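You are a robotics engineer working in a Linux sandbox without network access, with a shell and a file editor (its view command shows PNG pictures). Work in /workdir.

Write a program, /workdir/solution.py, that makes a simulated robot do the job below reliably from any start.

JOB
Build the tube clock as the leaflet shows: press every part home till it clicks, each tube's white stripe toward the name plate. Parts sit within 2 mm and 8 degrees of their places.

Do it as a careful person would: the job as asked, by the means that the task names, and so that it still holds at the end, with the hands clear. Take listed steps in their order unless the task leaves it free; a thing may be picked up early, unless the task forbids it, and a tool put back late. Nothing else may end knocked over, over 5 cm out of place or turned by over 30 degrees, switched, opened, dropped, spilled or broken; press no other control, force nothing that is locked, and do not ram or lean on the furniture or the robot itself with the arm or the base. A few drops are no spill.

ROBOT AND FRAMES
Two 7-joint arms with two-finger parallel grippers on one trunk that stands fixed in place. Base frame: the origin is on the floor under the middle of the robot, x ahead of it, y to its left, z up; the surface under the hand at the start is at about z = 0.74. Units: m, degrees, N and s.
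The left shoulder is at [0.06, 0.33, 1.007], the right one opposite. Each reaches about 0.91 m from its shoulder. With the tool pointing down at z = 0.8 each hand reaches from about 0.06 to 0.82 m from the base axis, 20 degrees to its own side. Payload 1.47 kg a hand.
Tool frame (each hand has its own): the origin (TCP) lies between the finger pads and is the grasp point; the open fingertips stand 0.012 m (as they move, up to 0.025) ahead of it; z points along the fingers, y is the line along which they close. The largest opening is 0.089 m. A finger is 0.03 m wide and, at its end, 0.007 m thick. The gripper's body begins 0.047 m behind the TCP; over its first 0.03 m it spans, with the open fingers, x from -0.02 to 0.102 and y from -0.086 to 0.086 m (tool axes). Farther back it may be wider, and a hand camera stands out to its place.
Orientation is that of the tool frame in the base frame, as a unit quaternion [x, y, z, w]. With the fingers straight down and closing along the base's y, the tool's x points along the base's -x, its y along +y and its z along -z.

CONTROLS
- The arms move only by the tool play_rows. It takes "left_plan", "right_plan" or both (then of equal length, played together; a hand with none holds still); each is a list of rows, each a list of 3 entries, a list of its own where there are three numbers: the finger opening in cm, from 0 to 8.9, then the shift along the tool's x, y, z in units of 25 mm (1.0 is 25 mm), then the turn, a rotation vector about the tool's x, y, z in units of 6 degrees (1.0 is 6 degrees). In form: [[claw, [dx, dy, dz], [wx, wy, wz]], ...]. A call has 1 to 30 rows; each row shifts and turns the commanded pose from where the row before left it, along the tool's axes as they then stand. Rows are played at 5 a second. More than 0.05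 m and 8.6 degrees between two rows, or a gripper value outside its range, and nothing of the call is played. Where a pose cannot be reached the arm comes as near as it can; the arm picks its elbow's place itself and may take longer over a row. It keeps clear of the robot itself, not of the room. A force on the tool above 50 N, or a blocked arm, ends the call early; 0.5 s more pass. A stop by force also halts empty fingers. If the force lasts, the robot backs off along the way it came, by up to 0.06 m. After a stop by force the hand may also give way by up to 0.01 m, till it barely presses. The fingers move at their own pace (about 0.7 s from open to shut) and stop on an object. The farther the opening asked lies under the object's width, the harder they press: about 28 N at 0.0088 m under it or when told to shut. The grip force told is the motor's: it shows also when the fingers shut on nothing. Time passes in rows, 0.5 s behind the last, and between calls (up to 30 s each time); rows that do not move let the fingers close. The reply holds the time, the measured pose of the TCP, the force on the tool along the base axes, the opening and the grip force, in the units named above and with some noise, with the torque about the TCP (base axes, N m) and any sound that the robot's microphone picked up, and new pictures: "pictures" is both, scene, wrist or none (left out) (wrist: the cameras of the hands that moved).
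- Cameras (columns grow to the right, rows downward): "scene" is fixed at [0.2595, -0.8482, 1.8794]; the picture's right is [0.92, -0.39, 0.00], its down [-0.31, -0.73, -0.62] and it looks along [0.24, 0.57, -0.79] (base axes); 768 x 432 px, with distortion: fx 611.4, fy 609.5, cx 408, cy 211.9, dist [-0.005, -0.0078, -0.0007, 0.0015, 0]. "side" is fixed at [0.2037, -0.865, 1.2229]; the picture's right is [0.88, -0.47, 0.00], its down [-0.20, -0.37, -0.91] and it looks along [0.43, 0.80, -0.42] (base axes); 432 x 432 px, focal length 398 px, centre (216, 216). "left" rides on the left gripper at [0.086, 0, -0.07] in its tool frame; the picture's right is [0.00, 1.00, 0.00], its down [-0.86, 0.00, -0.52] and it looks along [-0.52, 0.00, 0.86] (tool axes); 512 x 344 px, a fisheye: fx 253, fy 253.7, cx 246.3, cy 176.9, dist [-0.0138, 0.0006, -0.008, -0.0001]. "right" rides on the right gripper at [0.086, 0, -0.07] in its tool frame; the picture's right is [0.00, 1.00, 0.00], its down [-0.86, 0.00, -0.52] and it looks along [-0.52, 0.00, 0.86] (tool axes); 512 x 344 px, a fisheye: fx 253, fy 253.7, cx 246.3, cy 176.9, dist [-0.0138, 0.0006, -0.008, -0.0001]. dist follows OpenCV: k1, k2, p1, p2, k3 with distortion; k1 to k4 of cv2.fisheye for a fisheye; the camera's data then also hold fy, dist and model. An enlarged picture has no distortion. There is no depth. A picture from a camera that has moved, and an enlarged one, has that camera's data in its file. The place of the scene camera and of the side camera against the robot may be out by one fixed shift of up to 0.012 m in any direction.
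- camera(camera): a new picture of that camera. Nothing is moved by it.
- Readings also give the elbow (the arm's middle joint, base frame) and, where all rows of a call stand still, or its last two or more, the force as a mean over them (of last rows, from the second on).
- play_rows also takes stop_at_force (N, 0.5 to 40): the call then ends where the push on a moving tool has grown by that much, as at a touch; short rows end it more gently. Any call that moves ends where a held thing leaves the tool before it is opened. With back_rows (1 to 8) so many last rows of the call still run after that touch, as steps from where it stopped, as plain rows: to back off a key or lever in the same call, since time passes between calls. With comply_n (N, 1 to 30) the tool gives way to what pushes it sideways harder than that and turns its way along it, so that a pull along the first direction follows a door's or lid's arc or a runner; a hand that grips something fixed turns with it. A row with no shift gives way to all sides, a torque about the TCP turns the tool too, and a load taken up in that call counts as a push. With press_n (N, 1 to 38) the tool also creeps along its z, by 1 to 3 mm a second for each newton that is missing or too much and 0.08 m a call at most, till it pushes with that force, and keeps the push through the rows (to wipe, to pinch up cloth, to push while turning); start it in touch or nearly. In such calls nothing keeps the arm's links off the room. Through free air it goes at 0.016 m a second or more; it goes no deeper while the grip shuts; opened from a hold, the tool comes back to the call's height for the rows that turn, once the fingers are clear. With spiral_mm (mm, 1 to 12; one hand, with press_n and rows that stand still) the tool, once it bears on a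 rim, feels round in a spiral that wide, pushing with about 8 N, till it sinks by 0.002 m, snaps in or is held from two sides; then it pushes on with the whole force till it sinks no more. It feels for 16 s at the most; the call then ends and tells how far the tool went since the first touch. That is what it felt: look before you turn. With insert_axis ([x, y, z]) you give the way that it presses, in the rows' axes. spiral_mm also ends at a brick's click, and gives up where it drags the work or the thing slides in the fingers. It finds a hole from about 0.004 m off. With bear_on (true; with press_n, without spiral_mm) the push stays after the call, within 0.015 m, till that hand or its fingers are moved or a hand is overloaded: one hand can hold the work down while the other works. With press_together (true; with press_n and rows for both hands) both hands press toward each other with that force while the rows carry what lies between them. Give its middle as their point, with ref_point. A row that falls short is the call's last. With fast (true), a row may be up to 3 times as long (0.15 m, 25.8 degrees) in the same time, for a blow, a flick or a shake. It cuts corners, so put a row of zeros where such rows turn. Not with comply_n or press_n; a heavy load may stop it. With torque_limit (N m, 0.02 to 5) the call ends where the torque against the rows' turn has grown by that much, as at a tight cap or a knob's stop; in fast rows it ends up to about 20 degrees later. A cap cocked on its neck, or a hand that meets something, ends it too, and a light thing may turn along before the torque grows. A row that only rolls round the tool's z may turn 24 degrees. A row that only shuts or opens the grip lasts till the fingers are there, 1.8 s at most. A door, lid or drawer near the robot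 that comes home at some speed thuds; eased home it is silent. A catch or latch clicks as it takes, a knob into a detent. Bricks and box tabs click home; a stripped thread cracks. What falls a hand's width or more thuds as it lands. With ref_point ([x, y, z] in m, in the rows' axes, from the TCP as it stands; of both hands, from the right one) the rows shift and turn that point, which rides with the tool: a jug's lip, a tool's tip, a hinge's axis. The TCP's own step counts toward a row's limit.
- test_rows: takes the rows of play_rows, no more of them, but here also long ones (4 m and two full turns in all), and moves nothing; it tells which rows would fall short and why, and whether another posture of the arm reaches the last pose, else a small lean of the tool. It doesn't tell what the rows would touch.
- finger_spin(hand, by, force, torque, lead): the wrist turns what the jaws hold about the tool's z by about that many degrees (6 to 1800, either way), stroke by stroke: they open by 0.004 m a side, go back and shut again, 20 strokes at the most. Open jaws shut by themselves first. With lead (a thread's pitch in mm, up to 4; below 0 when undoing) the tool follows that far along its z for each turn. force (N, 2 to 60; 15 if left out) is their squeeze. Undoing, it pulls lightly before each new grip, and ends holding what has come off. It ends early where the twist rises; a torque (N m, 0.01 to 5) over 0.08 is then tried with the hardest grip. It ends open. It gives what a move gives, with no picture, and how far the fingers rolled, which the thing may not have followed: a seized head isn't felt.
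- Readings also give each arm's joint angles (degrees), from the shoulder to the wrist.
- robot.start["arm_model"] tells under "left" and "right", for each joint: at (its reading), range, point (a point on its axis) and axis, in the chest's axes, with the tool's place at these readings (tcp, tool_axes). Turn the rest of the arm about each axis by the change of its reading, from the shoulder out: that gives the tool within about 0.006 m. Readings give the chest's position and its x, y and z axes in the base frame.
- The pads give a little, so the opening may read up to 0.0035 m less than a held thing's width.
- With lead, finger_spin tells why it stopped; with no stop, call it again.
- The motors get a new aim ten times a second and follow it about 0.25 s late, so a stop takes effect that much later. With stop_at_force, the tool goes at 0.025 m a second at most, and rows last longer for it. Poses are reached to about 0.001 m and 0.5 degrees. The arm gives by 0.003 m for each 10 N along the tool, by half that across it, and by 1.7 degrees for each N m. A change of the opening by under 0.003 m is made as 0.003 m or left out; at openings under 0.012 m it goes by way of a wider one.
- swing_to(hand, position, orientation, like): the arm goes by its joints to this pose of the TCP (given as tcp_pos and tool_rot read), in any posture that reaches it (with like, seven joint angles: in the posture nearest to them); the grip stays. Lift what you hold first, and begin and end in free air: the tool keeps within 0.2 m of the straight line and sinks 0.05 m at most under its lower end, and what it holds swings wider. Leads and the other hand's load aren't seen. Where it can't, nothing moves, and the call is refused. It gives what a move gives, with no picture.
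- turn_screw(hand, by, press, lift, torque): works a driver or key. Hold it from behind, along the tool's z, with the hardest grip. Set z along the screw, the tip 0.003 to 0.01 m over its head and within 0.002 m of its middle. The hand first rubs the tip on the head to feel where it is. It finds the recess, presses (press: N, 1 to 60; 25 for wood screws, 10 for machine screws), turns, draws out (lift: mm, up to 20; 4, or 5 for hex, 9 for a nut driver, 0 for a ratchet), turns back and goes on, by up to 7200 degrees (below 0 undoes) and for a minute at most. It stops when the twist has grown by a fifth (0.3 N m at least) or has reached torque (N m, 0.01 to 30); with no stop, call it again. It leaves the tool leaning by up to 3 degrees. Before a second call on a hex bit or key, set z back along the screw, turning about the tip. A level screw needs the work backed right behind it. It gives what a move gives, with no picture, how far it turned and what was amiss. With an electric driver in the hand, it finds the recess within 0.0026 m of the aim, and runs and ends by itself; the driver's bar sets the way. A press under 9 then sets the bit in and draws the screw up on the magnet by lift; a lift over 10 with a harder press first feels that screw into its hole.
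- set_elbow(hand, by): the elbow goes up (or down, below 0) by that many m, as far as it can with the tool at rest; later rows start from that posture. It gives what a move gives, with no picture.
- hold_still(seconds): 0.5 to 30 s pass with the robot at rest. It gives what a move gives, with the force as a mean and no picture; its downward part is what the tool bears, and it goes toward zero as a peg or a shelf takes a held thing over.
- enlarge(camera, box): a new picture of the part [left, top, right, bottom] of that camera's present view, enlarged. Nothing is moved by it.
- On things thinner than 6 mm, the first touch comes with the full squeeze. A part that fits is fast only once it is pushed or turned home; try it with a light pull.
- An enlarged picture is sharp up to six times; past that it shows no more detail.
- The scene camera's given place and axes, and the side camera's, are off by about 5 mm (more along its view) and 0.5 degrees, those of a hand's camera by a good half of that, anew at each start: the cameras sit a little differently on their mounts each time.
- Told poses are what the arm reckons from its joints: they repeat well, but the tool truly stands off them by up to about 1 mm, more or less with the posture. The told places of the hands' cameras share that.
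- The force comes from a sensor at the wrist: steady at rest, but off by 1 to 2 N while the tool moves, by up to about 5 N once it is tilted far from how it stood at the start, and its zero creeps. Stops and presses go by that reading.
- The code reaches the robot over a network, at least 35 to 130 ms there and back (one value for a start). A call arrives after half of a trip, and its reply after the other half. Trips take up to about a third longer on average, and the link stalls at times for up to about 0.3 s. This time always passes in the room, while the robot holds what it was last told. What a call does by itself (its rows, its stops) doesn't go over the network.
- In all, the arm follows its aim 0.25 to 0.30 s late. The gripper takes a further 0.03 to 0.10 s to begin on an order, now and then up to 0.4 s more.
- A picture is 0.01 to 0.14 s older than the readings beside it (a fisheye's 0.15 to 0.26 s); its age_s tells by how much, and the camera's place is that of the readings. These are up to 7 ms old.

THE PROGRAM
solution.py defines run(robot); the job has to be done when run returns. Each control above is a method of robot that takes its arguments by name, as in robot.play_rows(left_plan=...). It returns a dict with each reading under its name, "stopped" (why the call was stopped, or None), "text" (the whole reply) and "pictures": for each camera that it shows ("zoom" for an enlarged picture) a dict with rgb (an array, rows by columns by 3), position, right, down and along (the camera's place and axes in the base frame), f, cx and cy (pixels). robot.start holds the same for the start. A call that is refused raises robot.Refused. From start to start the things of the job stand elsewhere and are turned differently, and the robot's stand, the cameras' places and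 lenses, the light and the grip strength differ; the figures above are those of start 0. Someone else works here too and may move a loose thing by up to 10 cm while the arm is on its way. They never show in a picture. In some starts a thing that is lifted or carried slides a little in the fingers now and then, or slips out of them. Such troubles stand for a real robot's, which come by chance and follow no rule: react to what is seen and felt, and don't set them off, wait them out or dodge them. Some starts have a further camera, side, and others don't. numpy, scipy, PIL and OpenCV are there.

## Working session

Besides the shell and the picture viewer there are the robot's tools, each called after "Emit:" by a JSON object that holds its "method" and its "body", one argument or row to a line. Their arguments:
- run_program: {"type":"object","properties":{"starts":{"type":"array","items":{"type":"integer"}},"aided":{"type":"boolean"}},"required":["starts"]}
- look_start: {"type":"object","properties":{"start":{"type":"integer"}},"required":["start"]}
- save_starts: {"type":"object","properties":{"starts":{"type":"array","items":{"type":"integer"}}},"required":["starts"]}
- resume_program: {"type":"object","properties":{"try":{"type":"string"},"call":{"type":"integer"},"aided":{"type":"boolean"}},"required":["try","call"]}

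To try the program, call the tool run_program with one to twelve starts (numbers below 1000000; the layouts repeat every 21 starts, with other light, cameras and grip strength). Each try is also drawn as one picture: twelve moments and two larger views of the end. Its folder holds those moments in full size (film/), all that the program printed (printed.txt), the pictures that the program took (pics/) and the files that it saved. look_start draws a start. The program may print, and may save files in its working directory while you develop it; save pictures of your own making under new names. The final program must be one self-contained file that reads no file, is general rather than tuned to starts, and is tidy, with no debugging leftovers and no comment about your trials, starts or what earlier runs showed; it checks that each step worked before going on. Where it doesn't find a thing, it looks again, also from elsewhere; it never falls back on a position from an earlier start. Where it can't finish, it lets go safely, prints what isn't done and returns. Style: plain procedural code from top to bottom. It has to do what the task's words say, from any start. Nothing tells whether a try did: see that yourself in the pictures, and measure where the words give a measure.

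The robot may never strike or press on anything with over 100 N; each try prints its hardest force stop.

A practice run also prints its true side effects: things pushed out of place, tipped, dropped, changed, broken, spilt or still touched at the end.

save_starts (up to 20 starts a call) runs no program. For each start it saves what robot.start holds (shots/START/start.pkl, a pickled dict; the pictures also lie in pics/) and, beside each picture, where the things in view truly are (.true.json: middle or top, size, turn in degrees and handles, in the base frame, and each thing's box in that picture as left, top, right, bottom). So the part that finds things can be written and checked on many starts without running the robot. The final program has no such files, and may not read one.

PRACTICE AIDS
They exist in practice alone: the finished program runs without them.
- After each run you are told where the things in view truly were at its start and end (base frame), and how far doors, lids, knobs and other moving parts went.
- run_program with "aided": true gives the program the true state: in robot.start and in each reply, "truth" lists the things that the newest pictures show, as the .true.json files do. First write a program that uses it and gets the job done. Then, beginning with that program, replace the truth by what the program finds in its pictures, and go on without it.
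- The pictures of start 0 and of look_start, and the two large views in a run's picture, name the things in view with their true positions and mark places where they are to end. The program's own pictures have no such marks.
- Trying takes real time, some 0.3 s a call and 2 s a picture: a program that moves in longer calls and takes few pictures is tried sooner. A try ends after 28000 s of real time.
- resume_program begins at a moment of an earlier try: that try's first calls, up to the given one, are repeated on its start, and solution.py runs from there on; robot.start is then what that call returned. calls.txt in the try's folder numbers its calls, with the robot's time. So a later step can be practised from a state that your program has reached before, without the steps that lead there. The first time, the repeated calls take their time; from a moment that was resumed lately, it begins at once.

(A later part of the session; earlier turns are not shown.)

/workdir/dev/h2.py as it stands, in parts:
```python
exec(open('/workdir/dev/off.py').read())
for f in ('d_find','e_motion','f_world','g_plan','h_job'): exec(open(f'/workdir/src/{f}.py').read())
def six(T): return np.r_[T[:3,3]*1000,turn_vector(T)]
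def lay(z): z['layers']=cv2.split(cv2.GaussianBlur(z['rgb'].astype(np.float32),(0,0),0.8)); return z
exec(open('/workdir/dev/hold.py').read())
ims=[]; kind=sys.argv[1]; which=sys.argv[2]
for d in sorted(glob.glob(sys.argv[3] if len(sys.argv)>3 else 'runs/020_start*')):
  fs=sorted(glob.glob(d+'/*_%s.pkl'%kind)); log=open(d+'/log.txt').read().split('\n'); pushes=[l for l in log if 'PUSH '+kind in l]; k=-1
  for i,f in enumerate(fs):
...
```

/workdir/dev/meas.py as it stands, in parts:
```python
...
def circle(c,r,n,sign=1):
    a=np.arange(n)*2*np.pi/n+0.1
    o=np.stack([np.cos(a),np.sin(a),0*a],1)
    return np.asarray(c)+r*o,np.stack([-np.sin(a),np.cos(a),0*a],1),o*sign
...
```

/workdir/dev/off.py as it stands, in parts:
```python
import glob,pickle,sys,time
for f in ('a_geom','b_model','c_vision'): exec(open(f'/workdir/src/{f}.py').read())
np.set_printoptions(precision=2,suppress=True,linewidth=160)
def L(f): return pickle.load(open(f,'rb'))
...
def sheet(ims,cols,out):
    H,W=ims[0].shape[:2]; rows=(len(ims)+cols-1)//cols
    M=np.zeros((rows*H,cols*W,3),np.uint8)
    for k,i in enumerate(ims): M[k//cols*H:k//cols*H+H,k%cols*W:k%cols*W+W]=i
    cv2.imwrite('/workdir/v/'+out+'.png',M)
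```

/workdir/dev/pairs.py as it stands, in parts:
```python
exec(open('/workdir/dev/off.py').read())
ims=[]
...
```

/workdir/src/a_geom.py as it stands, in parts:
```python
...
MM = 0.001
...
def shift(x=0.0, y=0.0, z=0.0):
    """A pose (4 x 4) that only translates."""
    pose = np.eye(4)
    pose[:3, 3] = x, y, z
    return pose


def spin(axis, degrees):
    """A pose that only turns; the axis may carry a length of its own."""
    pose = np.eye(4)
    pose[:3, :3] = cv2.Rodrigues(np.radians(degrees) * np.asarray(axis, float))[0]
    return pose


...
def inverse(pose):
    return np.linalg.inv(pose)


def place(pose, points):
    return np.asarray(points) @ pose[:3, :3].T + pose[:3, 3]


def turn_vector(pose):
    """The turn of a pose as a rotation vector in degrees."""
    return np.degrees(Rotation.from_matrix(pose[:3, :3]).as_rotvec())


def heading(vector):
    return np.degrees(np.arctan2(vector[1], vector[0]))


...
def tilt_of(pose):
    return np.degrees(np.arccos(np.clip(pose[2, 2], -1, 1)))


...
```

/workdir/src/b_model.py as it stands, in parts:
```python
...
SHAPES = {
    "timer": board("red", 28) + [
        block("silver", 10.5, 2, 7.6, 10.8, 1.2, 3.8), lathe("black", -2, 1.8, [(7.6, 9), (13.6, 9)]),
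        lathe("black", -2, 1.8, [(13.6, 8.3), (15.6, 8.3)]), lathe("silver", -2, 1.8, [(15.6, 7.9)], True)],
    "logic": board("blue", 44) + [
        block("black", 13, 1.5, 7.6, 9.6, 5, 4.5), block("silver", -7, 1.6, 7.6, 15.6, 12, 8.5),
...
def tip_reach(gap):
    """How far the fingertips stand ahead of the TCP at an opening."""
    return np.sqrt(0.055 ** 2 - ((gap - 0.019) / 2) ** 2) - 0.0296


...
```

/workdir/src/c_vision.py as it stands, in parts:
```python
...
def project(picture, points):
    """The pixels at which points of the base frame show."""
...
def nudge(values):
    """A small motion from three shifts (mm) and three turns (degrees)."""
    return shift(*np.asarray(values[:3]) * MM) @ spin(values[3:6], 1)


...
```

View /workdir/v/a.png

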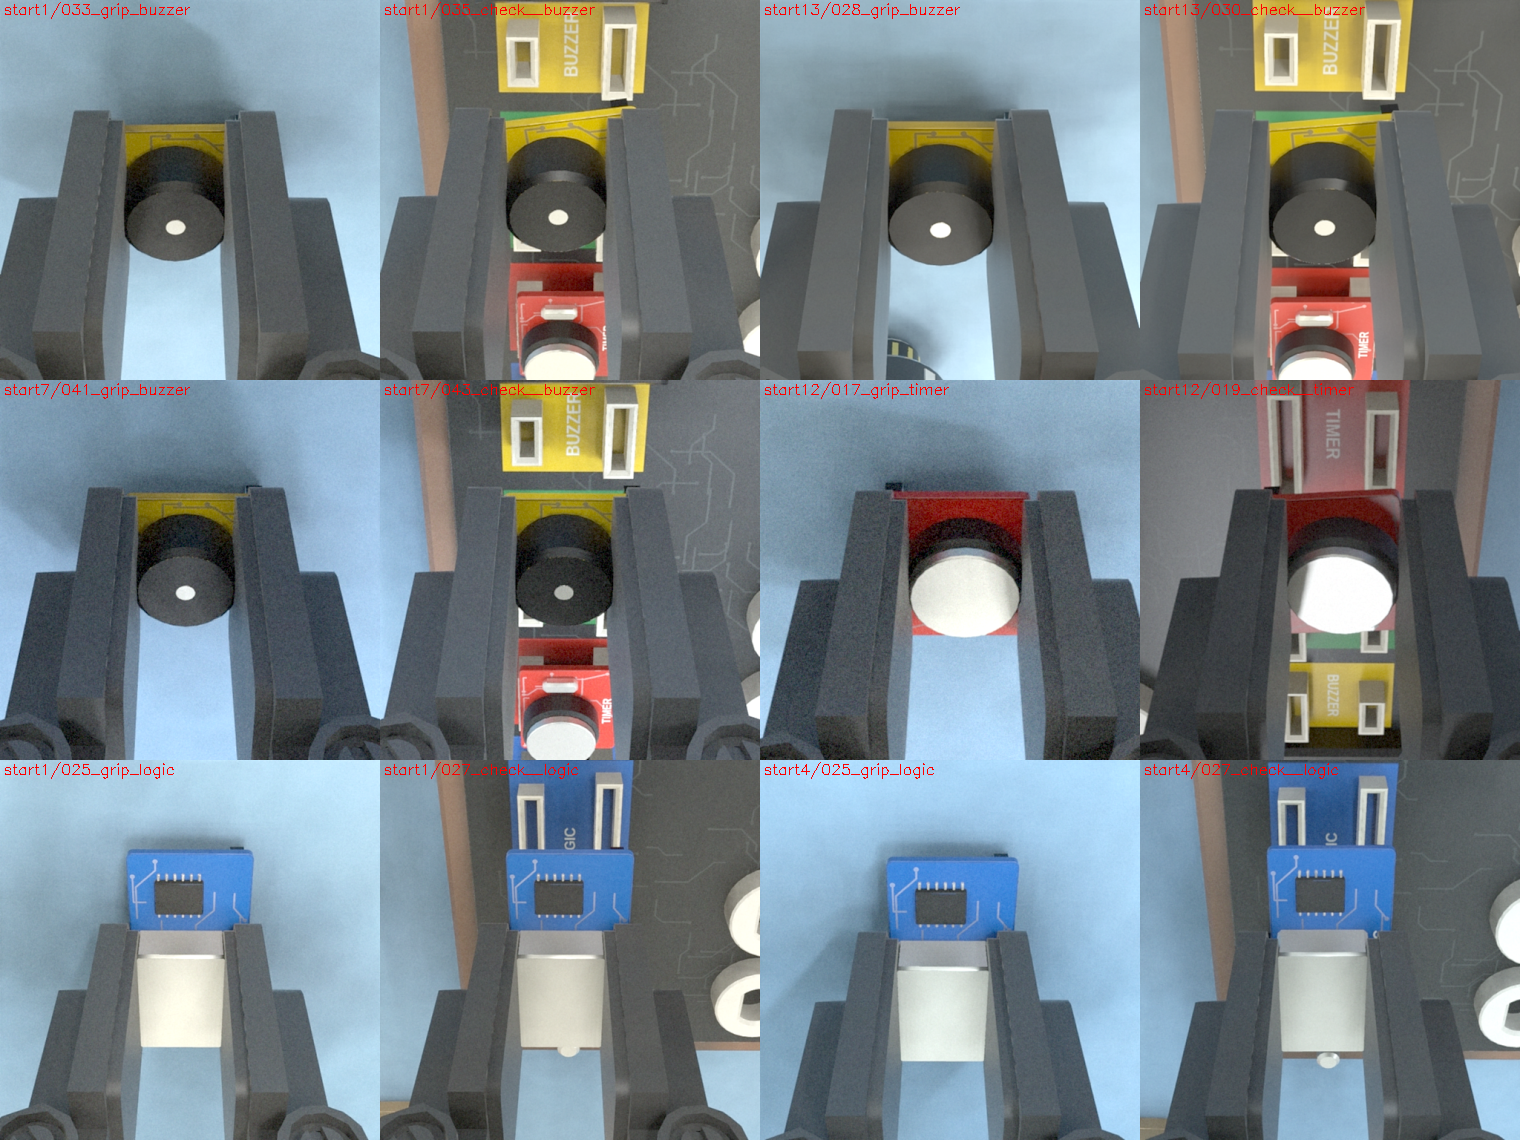

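```bash
cd /workdir; cat > dev/hold.py <<'E'
from scipy.spatial import ConvexHull

def edge_map(picture):
    """Each pixel's edge as a complex number: its size tells how clear it is, its angle is twice its direction."""
    slopes = [np.dot(np.dstack(np.gradient(cv2.GaussianBlur(np.sqrt(layer), (0, 0), 1))), [1j, 1]) for layer in picture["layers"]]
    energy = cv2.GaussianBlur(np.sum(np.abs(slopes) ** 2, 0), (0, 0), 4)
    return np.sum(np.square(slopes), 0) / (energy + FLOOR * np.median(energy))
FLOOR=6

def learn_edges(picture, solids, pose):
    """The edges that a picture shows on a thing: their places in its frame and their entries in the edge map."""
    edges = edge_map(picture)
    rows, columns = np.nonzero((np.abs(edges) > 0.6) & (picture["free"] > 0))
    camera = inverse(pose) @ picture["pose"]
    rays = np.stack([columns - picture["cx"], rows - picture["cy"], 0 * rows + picture["f"]], 1) @ camera[:3, :3].T
    rays /= np.linalg.norm(rays, axis=1)[:, None]
    depth = np.full(len(rays), np.inf)
    for colour, corners, _ in solids:
        faces = ConvexHull(np.r_[corners, corners - 0.2 * MM * Z]).equations
        slant = rays @ faces[:, :3].T
        crossing = -(faces @ camera[:, 3] - 0.5 * MM) / slant
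        enter, leave = np.where(slant < 0, crossing, 0).max(1), np.where(slant > 0, crossing, 1).min(1)
        hit = (enter < leave) & (leave - enter < {"glass": 0, "smoke": 4 * MM}.get(colour, 1))
        depth[hit] = np.minimum(depth, enter + 0.6 * MM)[hit]
    kept = np.nonzero(depth < np.inf)[0]
    kept = kept[::len(kept) // 700 + 1]
    return camera[:3, 3] + depth[kept, None] * rays[kept], edges[rows, columns][kept]

def refind_edges(picture, points, marks, pose, pivot, spread):
    edges, rng = edge_map(picture), np.random.default_rng(0)
    local = place(inverse(pivot), points)
    marks = marks / np.abs(marks)
    middle, cover = np.zeros(6), np.eye(6)
    for blur in BLURS:
        soft = [cv2.GaussianBlur(part, (0, 0), blur) for part in (edges.real, edges.imag)]
        tries = rng.multivariate_normal(middle, cover, 500)
        turns = Rotation.from_rotvec(np.radians(tries[:, 3:] * spread[3:])).as_matrix()
        pixels = project(picture, place(pose @ pivot, local @ turns.transpose(0, 2, 1) + (tries[:, :3] * spread[:3] * MM)[:, None])).astype(np.float32)
        fit = sum(cv2.remap(part, pixels, None, cv2.INTER_LINEAR) @ mark for part, mark in zip(soft, (marks.real, marks.imag))) / len(marks)
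        best = tries[np.argsort(PRIOR * (tries ** 2).sum(1) - fit / fit.max())[:40]]
        middle, cover = best.mean(0), 1.5 * np.cov(best.T)
    return pivot @ nudge(middle * spread) @ inverse(pivot), fit.max()
BLURS=(5,4,3,2,1.5,1,1,1,0.7,0.7,0.7,0.7); PRIOR=0.003

def slide(a,b):
    load=a['load']; kind, grasp = load["kind"], load["grasp"]
    pivot = shift(*place(grasp, [0, 0, tip_reach(load["width"]) - 0.006])) @ spin(Z, heading(grasp[:3, 0]))
    points,marks=learn_edges(a,SHAPES[kind],a['tool']@load['held'])
    spread=np.array([2, 0.3, 3, 0.3, 4, 8 if kind in ("timer", "buzzer") else 0.3])
    D,s=refind_edges(b,points,marks,b['tool']@load['held'],pivot,spread)
    return D,s,points,pivot
E
cat > dev/h3.py <<'E'
exec(open('/workdir/dev/off.py').read())
for f in ('d_find','e_motion','f_world','g_plan','h_job'): exec(open(f'/workdir/src/{f}.py').read())
def lay(z): z['layers']=cv2.split(cv2.GaussianBlur(z['rgb'].astype(np.float32),(0,0),0.8)); return z
exec(open('/workdir/dev/hold.py').read())
ims=[]
for kind in sys.argv[1].split(','):
 print('==',kind)
 for d in sorted(glob.glob(sys.argv[2] if len(sys.argv)>2 else 'runs/020_start*')):
  fs=sorted(glob.glob(d+'/*_%s.pkl'%kind)); log=open(d+'/log.txt').read().split('\n'); pushes=[l for l in log if 'PUSH '+kind in l]; k=-1
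  for i,f in enumerate(fs):
    if 'check' not in f: continue
    k+=1
    if 'locate' not in fs[i-1]: continue
    a,b=lay(L(fs[i-2])),lay(L(f)); load=a['load']; t=time.time()
    D,s,pts,pivot=slide(a,b); E=inverse(pivot)@D@pivot
    w=pushes[k].split() if k<len(pushes) else []
    print('%-7s %.2f x%5.1f y%4.1f z%5.1f p%5.1f t%5.1f'%(f[14:].split('_')[0],s,*(E[:3,3]*1000),*turn_vector(E)[1:]),'g%4.1f'%((b['gap']-a['gap'])*1000),*[x.split('(')[0] for x in w[4:5]],w[-1].split('(')[0] if 'snap' in ' '.join(w) else 'FAIL')
    im=b['rgb'].astype(float); im=np.clip((im/np.percentile(im,99))**0.6*255,0,255).astype(np.uint8)[...,::-1].copy()
    c=project(b,place(b['tool']@load['held']@D,pts))
    for u in c: cv2.circle(im,tuple(np.round(u*16).astype(int)),10,(0,0,255),-1,cv2.LINE_AA,4)
    m=(c.min(0)+c.max(0))/2; h=min(256,np.ptp(c,axis=0).max()*0.6); m=m.clip(h,512-h)
    im=cv2.resize(im[int(m[1]-h):int(m[1]+h),int(m[0]-h):int(m[0]+h)],(260,260),interpolation=cv2.INTER_CUBIC); cv2.putText(im,f[14:].split('_')[0],(3,14),0,0.5,(0,255,255),1); ims.append(im)
print(time.time()-t)
sheet(ims[:24],6,'a')
E
python3 dev/h3.py timer,buzzer,logic,power,hood
```

```text
== timer
1/022   0.96 x -0.4 y-0.2 z -0.1 p  0.1 t  0.1 g 0.0 8:5.2 2:-0.1
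10/019  0.99 x -0.2 y-0.2 z -0.1 p  0.1 t -0.0 g 0.0 8:5.4 2:-0.1
12/019  0.78 x -0.8 y 0.3 z -0.9 p -0.7 t  4.5 g-0.4 8:7.9 FAIL
12/034  1.02 x  0.2 y-0.1 z -0.2 p -0.1 t  0.0 g 0.0 8:5.7 2:-0.3
13/019  1.19 x  0.1 y 0.0 z  0.5 p  0.1 t  0.0 g 0.0 8:5.3 2:-0.5
15/019  0.95 x  0.1 y-0.3 z  0.0 p  0.2 t  0.1 g 0.0 8:5.7 2:0.1
18/019  1.05 x  0.1 y-0.0 z  0.1 p -0.0 t  0.0 g 0.0 8:5.4 2:-0.6
2/022   1.20 x  0.2 y 0.3 z -0.4 p -0.1 t -0.2 g 0.0 8:6.1 2:-0.3
4/019   1.15 x -0.4 y-0.1 z -0.4 p  0.4 t -0.0 g 0.0 8:5.6 2:0.2
7/033   0.94 x -0.4 y 0.0 z -0.1 p  0.3 t  0.0 g 0.0 8:5.5 2:-0.0
9/019   1.23 x -0.4 y-0.1 z -0.5 p  0.4 t  0.3 g 0.0 8:6.2 2:-0.2
== buzzer
1/035   0.87 x -0.3 y-0.2 z -1.5 p  0.7 t  7.6 g-0.5 8:8.0 FAIL
10/029  0.84 x  0.3 y 0.1 z -0.0 p  0.4 t -0.1 g 0.0 8:5.1 2:-0.6
13/030  0.98 x  0.5 y-0.4 z -0.3 p  0.3 t  5.8 g-0.6 8:7.1 FAIL
13/045  1.08 x -0.0 y-0.1 z  0.1 p  0.0 t -0.1 g 0.0 8:5.5 2:0.0
15/032  0.94 x  0.7 y-0.1 z  0.5 p  0.2 t  0.2 g 0.0 8:6.0 2:0.2
18/029  1.02 x  0.2 y 0.0 z -0.0 p -0.1 t -0.0 g 0.0 8:5.2 2:-0.6
2/035   1.08 x -0.3 y-0.4 z  0.1 p  0.2 t  0.1 g 0.0 8:6.0 2:0.1
4/032   0.87 x -0.4 y 0.2 z -0.6 p  0.2 t  0.2 g 0.0 8:4.8 2:-0.5
7/043   0.77 x -0.1 y-0.3 z  0.1 p -0.3 t  0.1 g 0.0 8:6.1 FAIL
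7/058   0.75 x  0.2 y-0.2 z  0.1 p -0.5 t -0.5 g 0.0 8:5.7 2:-0.0
9/032   1.03 x -0.0 y 0.1 z -0.3 p -0.4 t -0.5 g 0.0 8:-0.1 FAIL
9/071   1.11 x -0.5 y-0.4 z -0.4 p -0.1 t -0.2 g 0.0 8:0.9 FAIL
== logic
1/027   1.18 x  0.1 y 0.1 z -0.1 p -0.1 t -0.0 g 0.0 8:5.4 2:-0.2
10/024  1.00 x  0.4 y-0.2 z  0.4 p -0.8 t  0.1 g 0.0 8:5.4 2:-0.4
12/042  0.93 x -0.0 y 0.0 z  0.0 p  0.0 t  0.0 g 0.0 8:5.6 2:-0.0
13/024  1.02 x -0.3 y-0.2 z  0.3 p  0.1 t -0.0 g 0.0 8:4.9 FAIL
15/027  0.98 x -0.1 y-0.0 z  0.3 p  0.0 t  0.1 g-0.4 8:4.9 2:-0.7
18/024  0.91 x  0.0 y-0.1 z -0.3 p -0.0 t -0.2 g 0.0 8:5.2 2:-0.2
2/030   1.13 x  0.2 y-0.1 z -0.1 p -0.1 t  0.0 g-0.3 8:6.1 2:0.7
4/027   1.14 x  0.3 y 0.3 z -2.9 p  3.0 t  0.2 g-0.3 8:8.6 2:3.2
7/038   0.82 x  0.1 y-0.2 z -0.1 p -0.1 t  0.0 g 0.0 8:5.2 2:0.3
9/027   0.94 x  0.3 y 0.4 z  0.1 p -0.6 t -0.0 g 0.0 8:5.4 2:-0.2
== power
1/066   1.06 x -0.5 y 0.1 z -0.5 p  0.3 t -0.0 g 0.0 8:5.4 2:0.5
10/034  0.73 x  0.1 y-0.0 z -0.1 p -0.0 t -0.0 g 0.0 8:5.4 2:0.2
12/072  0.91 x -0.2 y 0.0 z -0.6 p  0.1 t  0.0 g 0.0 8:5.6 2:0.2
13/050  0.93 x -0.3 y-0.0 z -0.2 p  0.3 t -0.1 g 0.0 8:6.3 2:0.0
15/037  0.73 x -0.2 y-0.0 z -0.0 p -0.0 t  0.1 g 0.0 8:5.4 2:-0.1
18/034  0.74 x -0.6 y 0.3 z -0.2 p  0.6 t  0.2 g 0.0 8:5.8 2:-0.1
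2/043   0.93 x  0.4 y 0.2 z -0.2 p -0.2 t  0.1 g 0.0 8:6.0 FAIL
4/040   0.85 x  0.4 y-0.1 z -2.7 p  4.2 t  0.2 g-0.3 8:7.9 FAIL
7/063   0.83 x -0.3 y 0.0 z -1.2 p  2.5 t  0.1 g-0.5 8:7.6 2:1.5
9/078   1.00 x -0.4 y-0.2 z -0.1 p  0.5 t  0.0 g-0.4 8:6.1 FAIL
9/093   0.99 x -0.2 y-0.3 z  0.1 p  0.1 t -0.0 g 0.0 8:6.4 2:-0.3
== hood
10/039  1.54 x -4.3 y 0.1 z -1.4 p -0.3 t -0.2 g 0.0 8:1.2 2:-0.2
12/077  1.74 x -0.3 y-0.2 z -8.1 p  0.1 t -0.2 g 0.0 8:8.4 FAIL
12/092  1.84 x -0.8 y 0.1 z -9.2 p -0.0 t -0.4 g 0.0 8:9.7 FAIL
12/107  1.69 x -0.8 y-0.1 z -1.7 p  0.4 t -0.1 g 0.0 8:5.6 2:-0.2
13/065  2.12 x -2.8 y-0.3 z -9.3 p -0.3 t  0.1 g 0.0 8:12.0 FAIL
15/042  1.61 x -2.1 y 0.2 z -1.6 p -0.2 t -0.1 g 0.0 8:1.2 2:-0.3
18/039  1.91 x -0.0 y 0.2 z -1.2 p  0.2 t -0.4 g 0.0 8:1.2 2:-0.1
2/050   1.51 x -3.0 y 0.2 z -1.3 p  0.1 t -0.0 g 0.0 8:1.2 2:0.1
4/046   1.25 x -3.2 y 0.2 z -4.1 p -0.4 t  0.1 g 0.0 8:4.4 FAIL
4/061   1.35 x -2.7 y 0.4 z -1.4 p  0.2 t -0.1 g 0.0 8:1.0 2:0.1
7/068   1.85 x -0.2 y 0.1 z -1.0 p  0.2 t  0.2 g 0.0 8:1.0 2:-0.3
9/098   1.78 x -0.1 y-0.2 z -1.5 p -0.1 t -0.0 g 0.0 8:1.1 2:-0.0
0.3038644790649414
```

View /workdir/v/a.png

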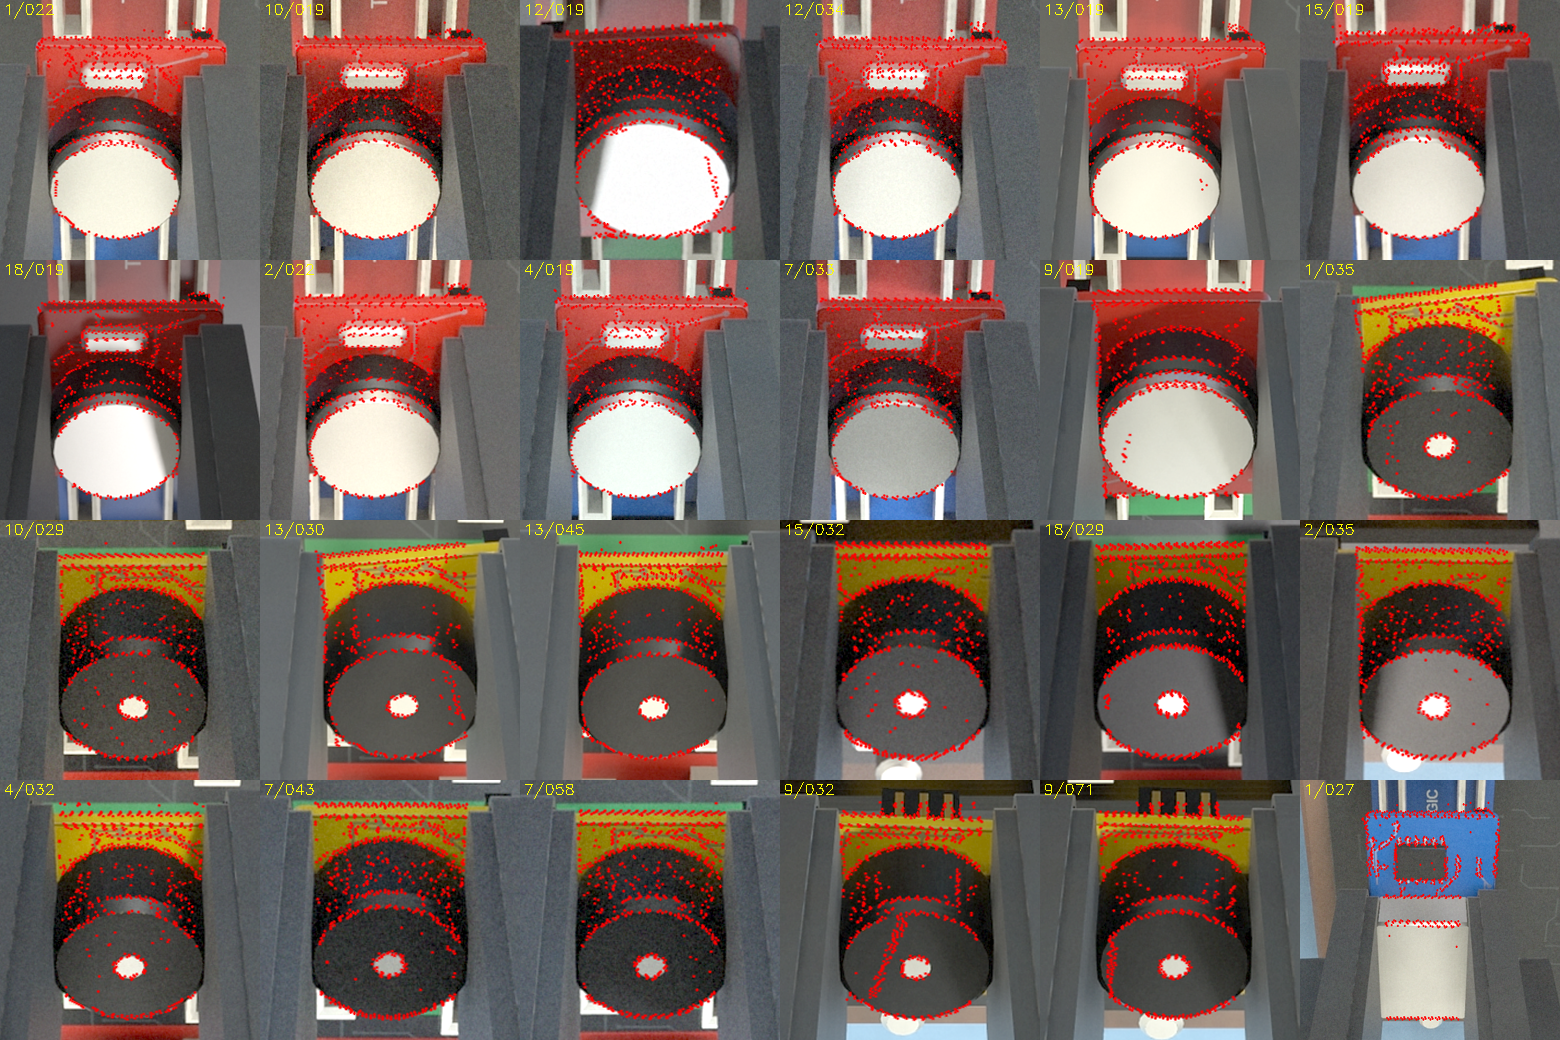

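```bash
cd /workdir; sed -i 's/^FLOOR=6/FLOOR=15/; s/spread=np.array(\[2, 0.3, 3/spread=np.array([0.8, 0.3, 4/' dev/hold.py; python3 dev/h3.py hood,knob
```

```text
== hood
10/039  1.11 x -1.7 y 0.2 z -0.9 p  0.0 t -0.2 g 0.0 8:1.2 2:-0.2
12/077  1.30 x -0.3 y-0.3 z -8.1 p  0.2 t -0.1 g 0.0 8:8.4 FAIL
12/092  1.45 x -0.4 y 0.1 z -8.9 p  0.2 t -0.5 g 0.0 8:9.7 FAIL
12/107  1.33 x -0.7 y-0.3 z -1.6 p  0.4 t -0.0 g 0.0 8:5.6 2:-0.2
13/065  1.91 x -0.3 y-0.2 z -8.7 p  0.1 t -0.0 g 0.0 8:12.0 FAIL
15/042  1.21 x -0.1 y 0.1 z -1.2 p  0.1 t  0.0 g 0.0 8:1.2 2:-0.3
18/039  1.71 x  0.2 y-0.0 z -1.2 p  0.3 t -0.3 g 0.0 8:1.2 2:-0.1
2/050   1.04 x -0.6 y 0.3 z -0.8 p  0.5 t -0.2 g 0.0 8:1.2 2:0.1
4/046   0.74 x -1.7 y 0.2 z -3.8 p -0.1 t  0.1 g 0.0 8:4.4 FAIL
4/061   0.91 x -1.0 y 0.5 z -1.1 p  0.6 t -0.3 g 0.0 8:1.0 2:0.1
7/068   1.53 x -0.4 y 0.0 z -1.0 p  0.1 t  0.2 g 0.0 8:1.0 2:-0.3
9/098   1.63 x -0.1 y-0.1 z -1.2 p  0.0 t -0.1 g 0.0 8:1.1 2:-0.0
== knob
1/107   1.21 x -0.5 y-0.0 z -0.2 p  0.1 t -0.1 g 0.0 8:0.7 2:-2.0
10/047  1.06 x  0.0 y-0.1 z -0.0 p -0.0 t -0.0 g 0.0 8:5.5 2:-1.8
10/052  0.96 x -0.5 y-0.1 z -0.3 p  0.7 t  0.0 g 0.0 8:5.5 2:-2.8
12/112  1.04 x -0.3 y-0.0 z -0.2 p  0.3 t  0.0 g 0.0 8:0.9 2:-1.9
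12/117  1.18 x -0.4 y-0.1 z -0.1 p  0.6 t -0.0 g 0.0 8:6.0 2:-0.4
13/082  1.23 x -0.5 y 0.1 z -0.0 p  0.3 t  0.0 g 0.0 8:6.2 2:-0.6
13/087  1.23 x -0.3 y-0.2 z -0.7 p  0.1 t -0.1 g 0.0 8:5.0 2:-3.6
15/047  1.30 x -0.2 y 0.1 z -0.4 p  0.2 t -0.0 g 0.0 8:3.8 2:-1.0
15/052  1.19 x -0.1 y 0.2 z -0.2 p  0.3 t -0.1 g 0.0 8:0.3 2:-1.3
18/044  1.22 x -0.6 y-0.1 z -0.5 p  0.4 t -0.1 g 0.0 8:5.9 2:-0.9
18/049  1.14 x -0.1 y 0.0 z -0.5 p  0.1 t -0.0 g 0.0 8:4.9 2:-2.5
2/055   0.93 x -0.4 y-0.1 z  0.2 p  0.5 t -0.0 g 0.0 8:10.5 2:-1.3
2/060   1.27 x  0.0 y 0.2 z  0.0 p -0.0 t  0.0 g 0.0 8:2.4 2:-0.8
4/066   1.13 x -0.4 y 0.2 z -0.3 p  0.4 t  0.0 g 0.0 8:1.1 2:-1.4
4/071   1.37 x -0.5 y-0.1 z -0.2 p  0.3 t  0.1 g 0.0 8:0.5 2:-2.1
7/073   0.88 x -0.3 y-0.0 z  0.4 p  0.6 t -0.1 g 0.0 8:1.0 2:-2.2
7/089   1.06 x -0.2 y 0.0 z  0.3 p  0.3 t  0.1 g 0.0 8:0.5 2:-0.6
9/103   0.95 x  0.3 y-0.1 z -0.2 p -0.2 t -0.0 g 0.0 8:0.8 2:-1.1
9/108   1.26 x -0.5 y-0.2 z -0.2 p  0.1 t  0.1 g 0.0 8:0.7 2:-2.1
0.38018035888671875
```

View /workdir/v/a.png

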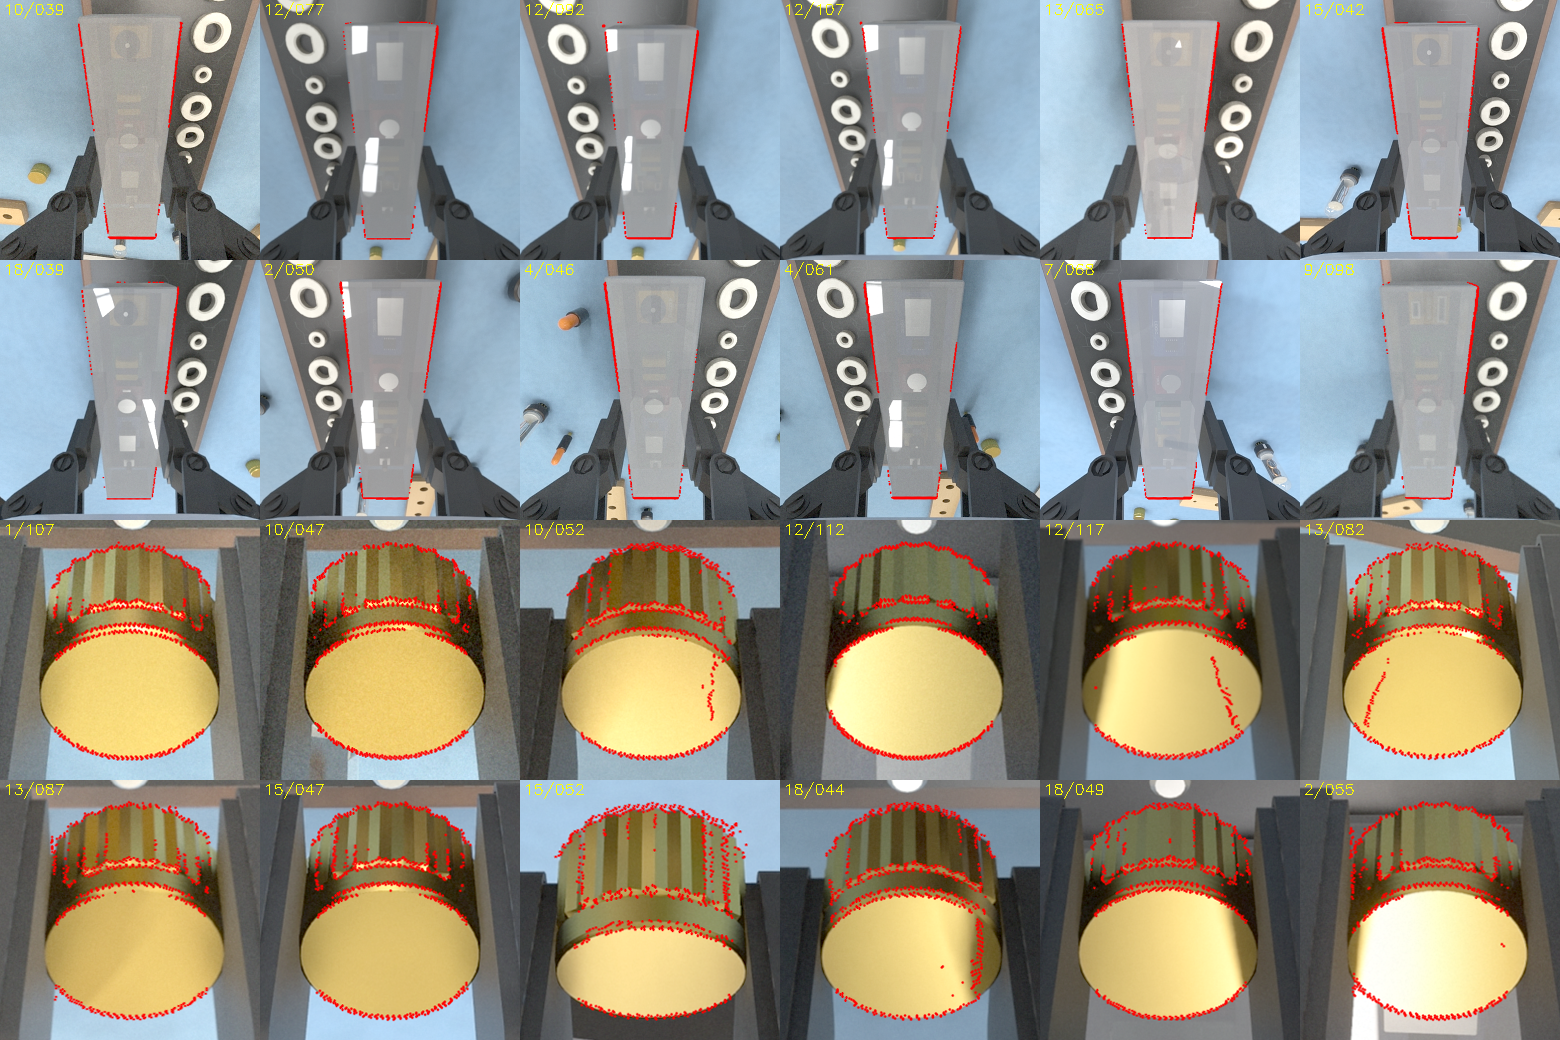

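```bash
cd /workdir; python3 dev/h3.py lamp 'runs/020_start[1479]' ; python3 dev/h3.py tube 'runs/020_start*' | awk '{ if ($0 ~ /FAIL/ || $0 !~ /8:[01]\./ ) print; else {n++; print > "/tmp/ok.txt"} }'; awk '{print}' /tmp/ok.txt | cut -c1-60 | head -40;  python3 dev/h3.py lamp,tube 'runs/020_start[149]' >/dev/null
```

```text
== lamp
1/131   0.49 x  0.1 y 0.4 z  0.1 p -0.1 t  0.1 g 0.0 8:0.7 2:-0.3
1/136   0.67 x  0.1 y-0.1 z  0.2 p  0.0 t -0.0 g 0.0 8:0.6 2:-0.3
4/076   0.59 x  0.3 y-0.0 z  0.3 p  0.2 t -0.1 g 0.0 8:-0.4 2:-1.6
4/081   0.56 x -0.1 y 0.1 z -0.8 p -3.1 t  0.1 g 0.0 8:5.1 2:-1.1
7/094   0.68 x  0.6 y-0.1 z  0.3 p  0.7 t -0.0 g 0.0 8:0.7 2:-0.3
7/099   0.50 x  0.2 y-0.4 z -0.0 p -0.1 t -0.2 g 0.0 8:0.3 2:-0.9
9/113   0.56 x -0.5 y-0.1 z  0.0 p -0.1 t  0.0 g 0.0 8:-0.5 2:-0.6
9/118   0.60 x -0.4 y 0.7 z -1.8 p -0.2 t  0.0 g 0.0 8:1.2 2:0.4
0.5525050163269043
== tube
1/159   0.38 x  1.1 y-0.1 z  0.5 p  1.0 t  0.1 g 0.0 8:-0.1 2:-0.1
1/165   0.39 x -0.4 y 0.2 z  0.1 p  0.2 t -0.1 g 0.0 8:4.9 2:-0.1
1/170   0.34 x -0.4 y-0.0 z  0.4 p  0.2 t -0.0 g 0.0 8:5.5 2:0.2
10/069  0.58 x -0.1 y 0.1 z -0.1 p  0.2 t -0.0 g 0.0 8:5.4 2:0.2
10/075  0.66 x -0.1 y-0.2 z  0.1 p -0.0 t -0.0 g-0.4 8:5.2 2:-0.2
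12/136  0.52 x -0.3 y 0.4 z -0.0 p  0.1 t  0.0 g-0.4 8:4.9 2:-0.3
13/126  0.67 x  0.1 y 0.1 z -0.1 p -0.1 t -0.0 g 0.0 8:5.2 2:0.1
13/133  0.68 x -0.1 y-0.1 z  0.1 p  0.1 t  0.1 g 0.0 8:2.6 2:0.2
13/150  0.36 x -0.3 y 0.2 z -0.4 p -0.2 t -0.2 g-0.6 8:3.0 2:-0.1
13/155  0.32 x -0.3 y-0.0 z  0.4 p  0.3 t -0.3 g-0.3 8:4.9 FAIL
18/087  0.64 x  0.2 y-0.1 z  0.0 p  0.4 t -0.0 g 0.0 8:5.0 2:0.2
2/093   0.56 x  0.3 y-0.1 z  0.2 p  0.4 t  0.1 g 0.0 8:4.9 2:-0.0
4/087   0.66 x  0.1 y 0.1 z  0.4 p  0.2 t  0.0 g-0.6 8:4.9 2:-0.2
4/095   0.54 x  0.2 y 0.3 z  0.3 p  0.5 t -0.0 g 0.0 8:5.3 2:0.2
4/112   0.42 x  0.0 y 0.1 z  0.2 p  0.1 t -0.1 g-0.6 8:4.9 2:-0.1
4/119   0.46 x -0.1 y 0.1 z -0.1 p  0.3 t  0.0 g-0.3 8:5.0 2:0.3
9/130   0.39 x -0.2 y-0.1 z  0.3 p  0.3 t  0.0 g-0.3 8:5.0 2:-0.2
9/149   0.55 x -0.1 y-0.2 z -0.0 p  0.2 t -0.1 g 0.0 8:-0.0 2:-0.0
0.6962449550628662
1/142   0.76 x -0.0 y 0.2 z  0.3 p  0.1 t  0.0 g 0.0 8:1.1 2
1/149   0.66 x  0.0 y-0.2 z -0.3 p -0.4 t  0.1 g 0.0 8:1.4 2
1/175   0.38 x -0.1 y-0.1 z -0.2 p  0.0 t  0.2 g 0.0 8:1.5 2
10/080  0.47 x  0.0 y-0.0 z  0.0 p  0.0 t -0.1 g 0.0 8:1.6 2
10/091  0.66 x -0.1 y-0.1 z  0.1 p  0.1 t  0.0 g-0.4 8:1.1 2
10/096  0.52 x -0.3 y-0.2 z -0.2 p  0.1 t -0.1 g 0.0 8:1.1 2
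10/101  0.54 x -0.4 y-0.3 z -0.1 p -0.2 t  0.1 g 0.0 8:1.6 2
12/142  0.70 x  0.1 y 0.1 z  0.2 p  0.4 t -0.0 g 0.0 8:1.5 2
12/147  0.54 x  0.3 y-0.0 z  0.3 p  0.5 t -0.0 g-0.4 8:1.3 2
12/153  0.48 x  0.2 y-0.2 z  0.2 p  0.5 t  0.1 g 0.0 8:1.2 2
12/163  0.51 x  0.2 y-0.1 z  0.3 p  0.5 t  0.1 g 0.0 8:1.3 2
12/169  0.51 x -0.3 y-0.2 z  0.0 p  0.1 t -0.1 g 0.0 8:0.9 2
13/119  0.73 x -0.2 y 0.1 z  0.3 p  0.3 t -0.1 g 0.0 8:1.2 2
15/073  0.64 x  0.0 y-0.5 z  0.0 p -0.0 t  0.1 g 0.0 8:1.1 2
15/079  0.75 x -0.3 y 0.1 z -0.3 p -0.0 t -0.0 g 0.0 8:1.4 2
15/084  0.56 x  0.2 y-0.0 z -0.0 p  0.2 t -0.0 g 0.0 8:0.4 2
15/092  0.53 x  0.7 y-0.1 z  1.1 p  1.4 t -0.0 g 0.0 8:1.1 2
15/099  0.58 x -0.1 y 0.0 z -0.6 p -0.1 t  0.1 g 0.0 8:1.1 2
15/104  0.50 x -0.2 y-0.3 z -0.1 p  0.1 t  0.2 g 0.0 8:1.3 2
18/092  0.72 x  0.4 y-0.0 z -0.2 p -0.2 t  0.1 g 0.0 8:1.3 2
18/098  0.77 x  0.1 y 0.0 z -0.1 p  0.2 t  0.0 g 0.0 8:1.9 2
18/105  0.51 x  0.4 y 0.0 z -0.1 p -0.2 t -0.0 g 0.0 8:1.0 2
18/121  0.56 x  0.1 y 0.2 z -0.6 p -0.2 t -0.0 g 0.0 8:1.3 2
18/126  0.50 x -0.0 y 0.0 z  0.3 p -0.5 t -0.0 g 0.0 8:1.0 2
2/076   0.71 x  0.2 y 0.1 z -0.2 p -0.2 t  0.0 g 0.0 8:1.4 2
2/082   0.66 x  0.0 y 0.2 z -0.2 p  0.0 t -0.0 g 0.0 8:0.0 2
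2/088   0.51 x  0.1 y-0.0 z  0.3 p  0.5 t -0.1 g 0.0 8:1.6 2
2/100   0.79 x -0.1 y-0.2 z -0.0 p  0.1 t  0.0 g 0.0 8:1.2 2
2/106   0.92 x -0.1 y-0.1 z  0.0 p  0.1 t  0.0 g 0.0 8:1.2 2
4/102   0.57 x -0.1 y 0.1 z -0.0 p  0.3 t  0.1 g 0.0 8:1.2 2
4/107   0.52 x -0.3 y 0.3 z -0.4 p -0.1 t -0.1 g 0.0 8:1.6 2
7/109   0.78 x -0.2 y-0.3 z  0.4 p  0.5 t  0.1 g-0.5 8:1.1 2
7/114   0.69 x -0.0 y-0.0 z  0.2 p -0.0 t -0.1 g 0.0 8:1.1 2
7/119   0.54 x -0.3 y-0.1 z -0.2 p  0.0 t -0.1 g 0.0 8:1.2 2
7/135   0.57 x -0.0 y-0.1 z -0.0 p -0.0 t -0.3 g 0.0 8:1.3 2
7/141   0.47 x  0.0 y-0.1 z  0.0 p  0.2 t -0.0 g 0.0 8:1.2 2
9/124   0.66 x -0.0 y-0.2 z -0.2 p -0.0 t  0.0 g 0.0 8:1.1 2
9/135   0.75 x  0.5 y 0.0 z  0.1 p  0.0 t -0.0 g 0.0 8:1.3 2
9/154   0.47 x  0.2 y 0.4 z -0.2 p -0.1 t -0.1 g-0.3 8:1.3 2
9/161   0.76 x -0.1 y-0.3 z -0.2 p -0.0 t  0.0 g 0.0 8:1.4 2
```

View /workdir/v/a.png

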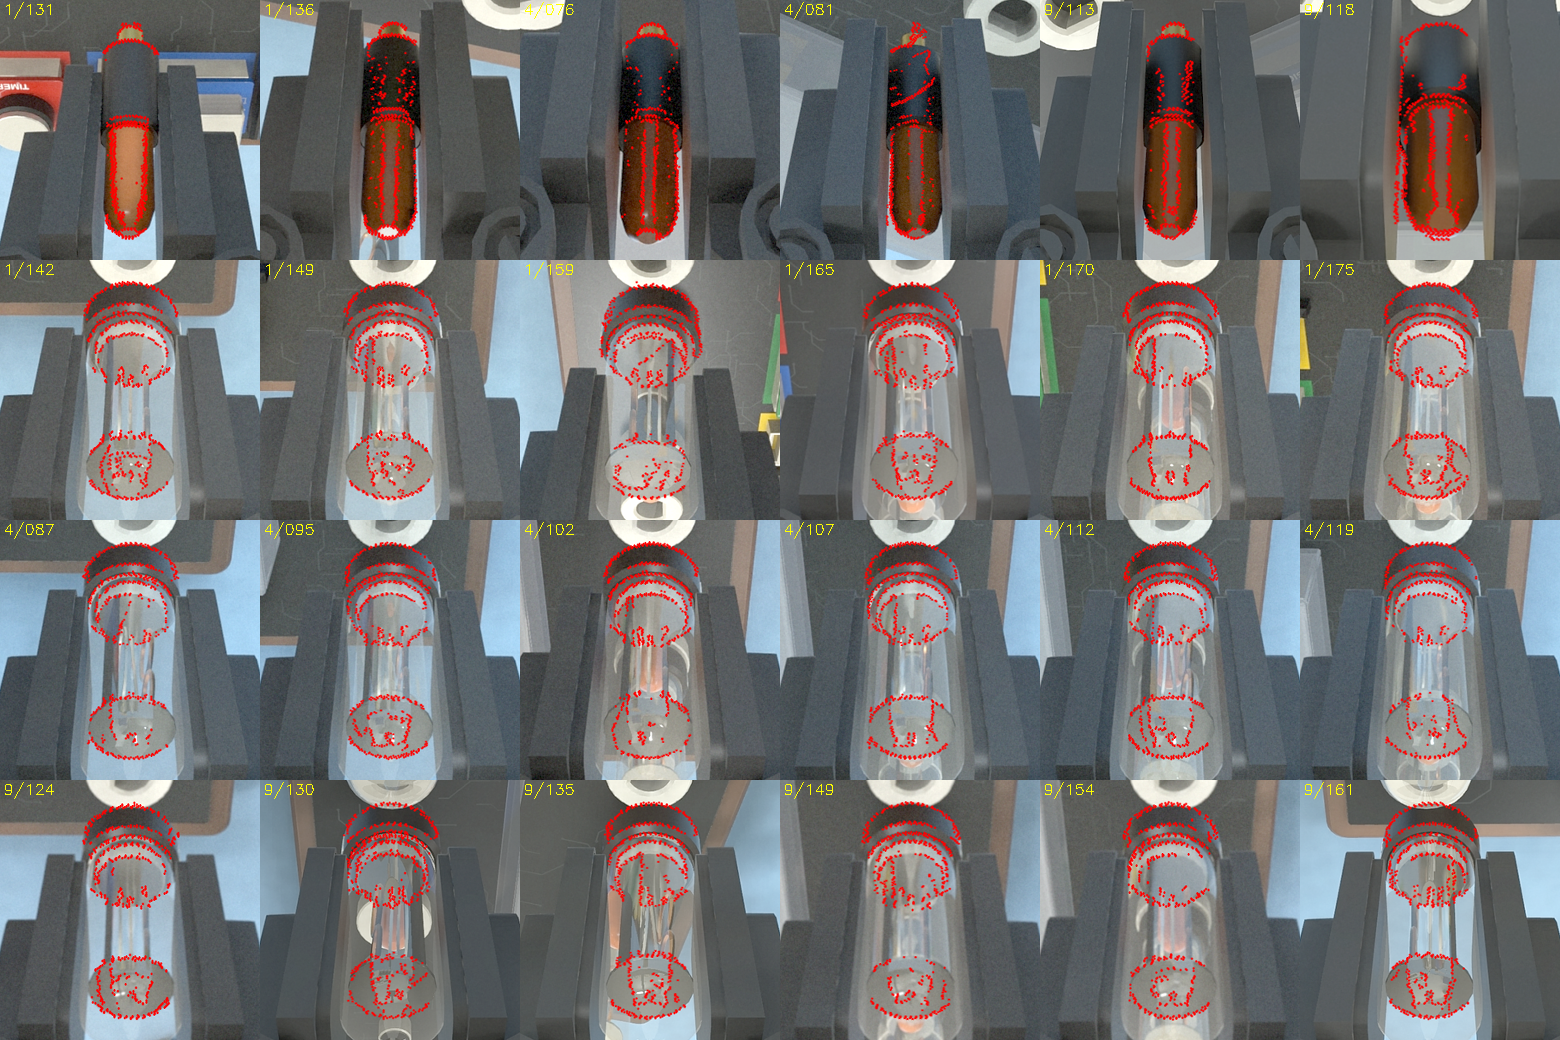

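```bash
cd /workdir; cat > dev/g1.py <<'E'
exec(open('/workdir/dev/off.py').read())
rows=[]
for d in sorted(glob.glob('runs/020_start*')):
  kind='tube'
  fs=sorted(glob.glob(d+'/*_%s.pkl'%kind)); log=open(d+'/log.txt').read().split('\n'); pushes=[l for l in log if 'PUSH '+kind in l]; k=-1
  for i,f in enumerate(fs):
    if 'check' not in f: continue
    k+=1
    if 'locate' not in fs[i-1]: continue
    a,b=L(fs[i-2]),L(f); g=a['load']['grasp']
    rows.append((round(heading(g[:3,0]))%180, round(180-tilt_of(g)), f[14:].split('_')[0], round(a['gap']*1000,1), round(b['gap']*1000,1), pushes[k].split()[4]))
import itertools
for key,grp in itertools.groupby(sorted(rows),key=lambda r:r[0]):
    print(key); print('; '.join('%s L%d %.1f>%.1f %s'%(r[2],r[1],r[3],r[4],r[5].split('(')[0]) for r in grp))
E
python3 dev/g1.py
```

```text
0
1/142 L0 18.5>18.5 8:1.1; 1/149 L0 18.5>18.5 8:1.4; 1/165 L0 18.5>18.5 8:4.9; 1/170 L0 18.5>18.5 8:5.5; 1/175 L0 18.5>18.5 8:1.5; 10/069 L0 18.4>18.4 8:5.4; 10/075 L0 18.8>18.4 8:5.2; 10/080 L0 18.4>18.4 8:1.6; 10/091 L0 18.8>18.4 8:1.1; 10/096 L0 18.4>18.4 8:1.1; 10/101 L0 18.4>18.4 8:1.6; 12/136 L0 18.3>17.9 8:4.9; 12/142 L0 18.3>18.3 8:1.5; 12/153 L0 18.3>18.3 8:1.2; 12/163 L0 18.3>18.3 8:1.3; 12/169 L0 18.3>18.3 8:0.9; 13/119 L0 18.3>18.3 8:1.2; 13/126 L0 18.3>18.3 8:5.2; 13/150 L0 18.9>18.3 8:3.0; 13/155 L0 18.3>18.0 8:4.9; 15/079 L0 18.3>18.3 8:1.4; 15/084 L0 18.3>18.3 8:0.4; 15/092 L0 18.3>18.3 8:1.1; 15/099 L0 18.3>18.3 8:1.1; 15/104 L0 18.3>18.3 8:1.3; 18/087 L0 18.4>18.4 8:5.0; 18/092 L0 18.4>18.4 8:1.3; 18/105 L0 18.4>18.4 8:1.0; 18/121 L0 18.4>18.4 8:1.3; 18/126 L0 18.4>18.4 8:1.0; 2/076 L0 18.5>18.5 8:1.4; 2/082 L0 18.5>18.5 8:0.0; 2/093 L0 18.5>18.5 8:4.9; 2/106 L0 18.5>18.5 8:1.2; 4/087 L0 18.5>17.9 8:4.9; 4/095 L0 18.5>18.5 8:5.3; 4/102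 L0 18.5>18.5 8:1.2; 4/107 L0 18.5>18.5 8:1.6; 4/112 L0 18.5>17.9 8:4.9; 4/119 L0 18.8>18.5 8:5.0; 7/109 L0 18.9>18.4 8:1.1; 7/114 L0 18.4>18.4 8:1.1; 7/119 L0 18.4>18.4 8:1.2; 7/135 L0 18.4>18.4 8:1.3; 7/141 L0 18.4>18.4 8:1.2; 9/124 L0 18.4>18.4 8:1.1; 9/130 L0 18.7>18.4 8:5.0; 9/149 L0 18.4>18.4 8:-0.0; 9/154 L0 18.7>18.4 8:1.3; 9/161 L0 18.4>18.4 8:1.4; 1/159 L5 18.5>18.5 8:-0.1; 12/147 L5 18.7>18.3 8:1.3; 18/098 L5 18.4>18.4 8:1.9
15
2/100 L0 17.9>17.9 8:1.2; 9/135 L0 18.0>18.0 8:1.3
45
13/133 L5 18.0>18.0 8:2.6
75
15/073 L0 17.9>17.9 8:1.1
165
2/088 L0 17.9>17.9 8:1.6
```

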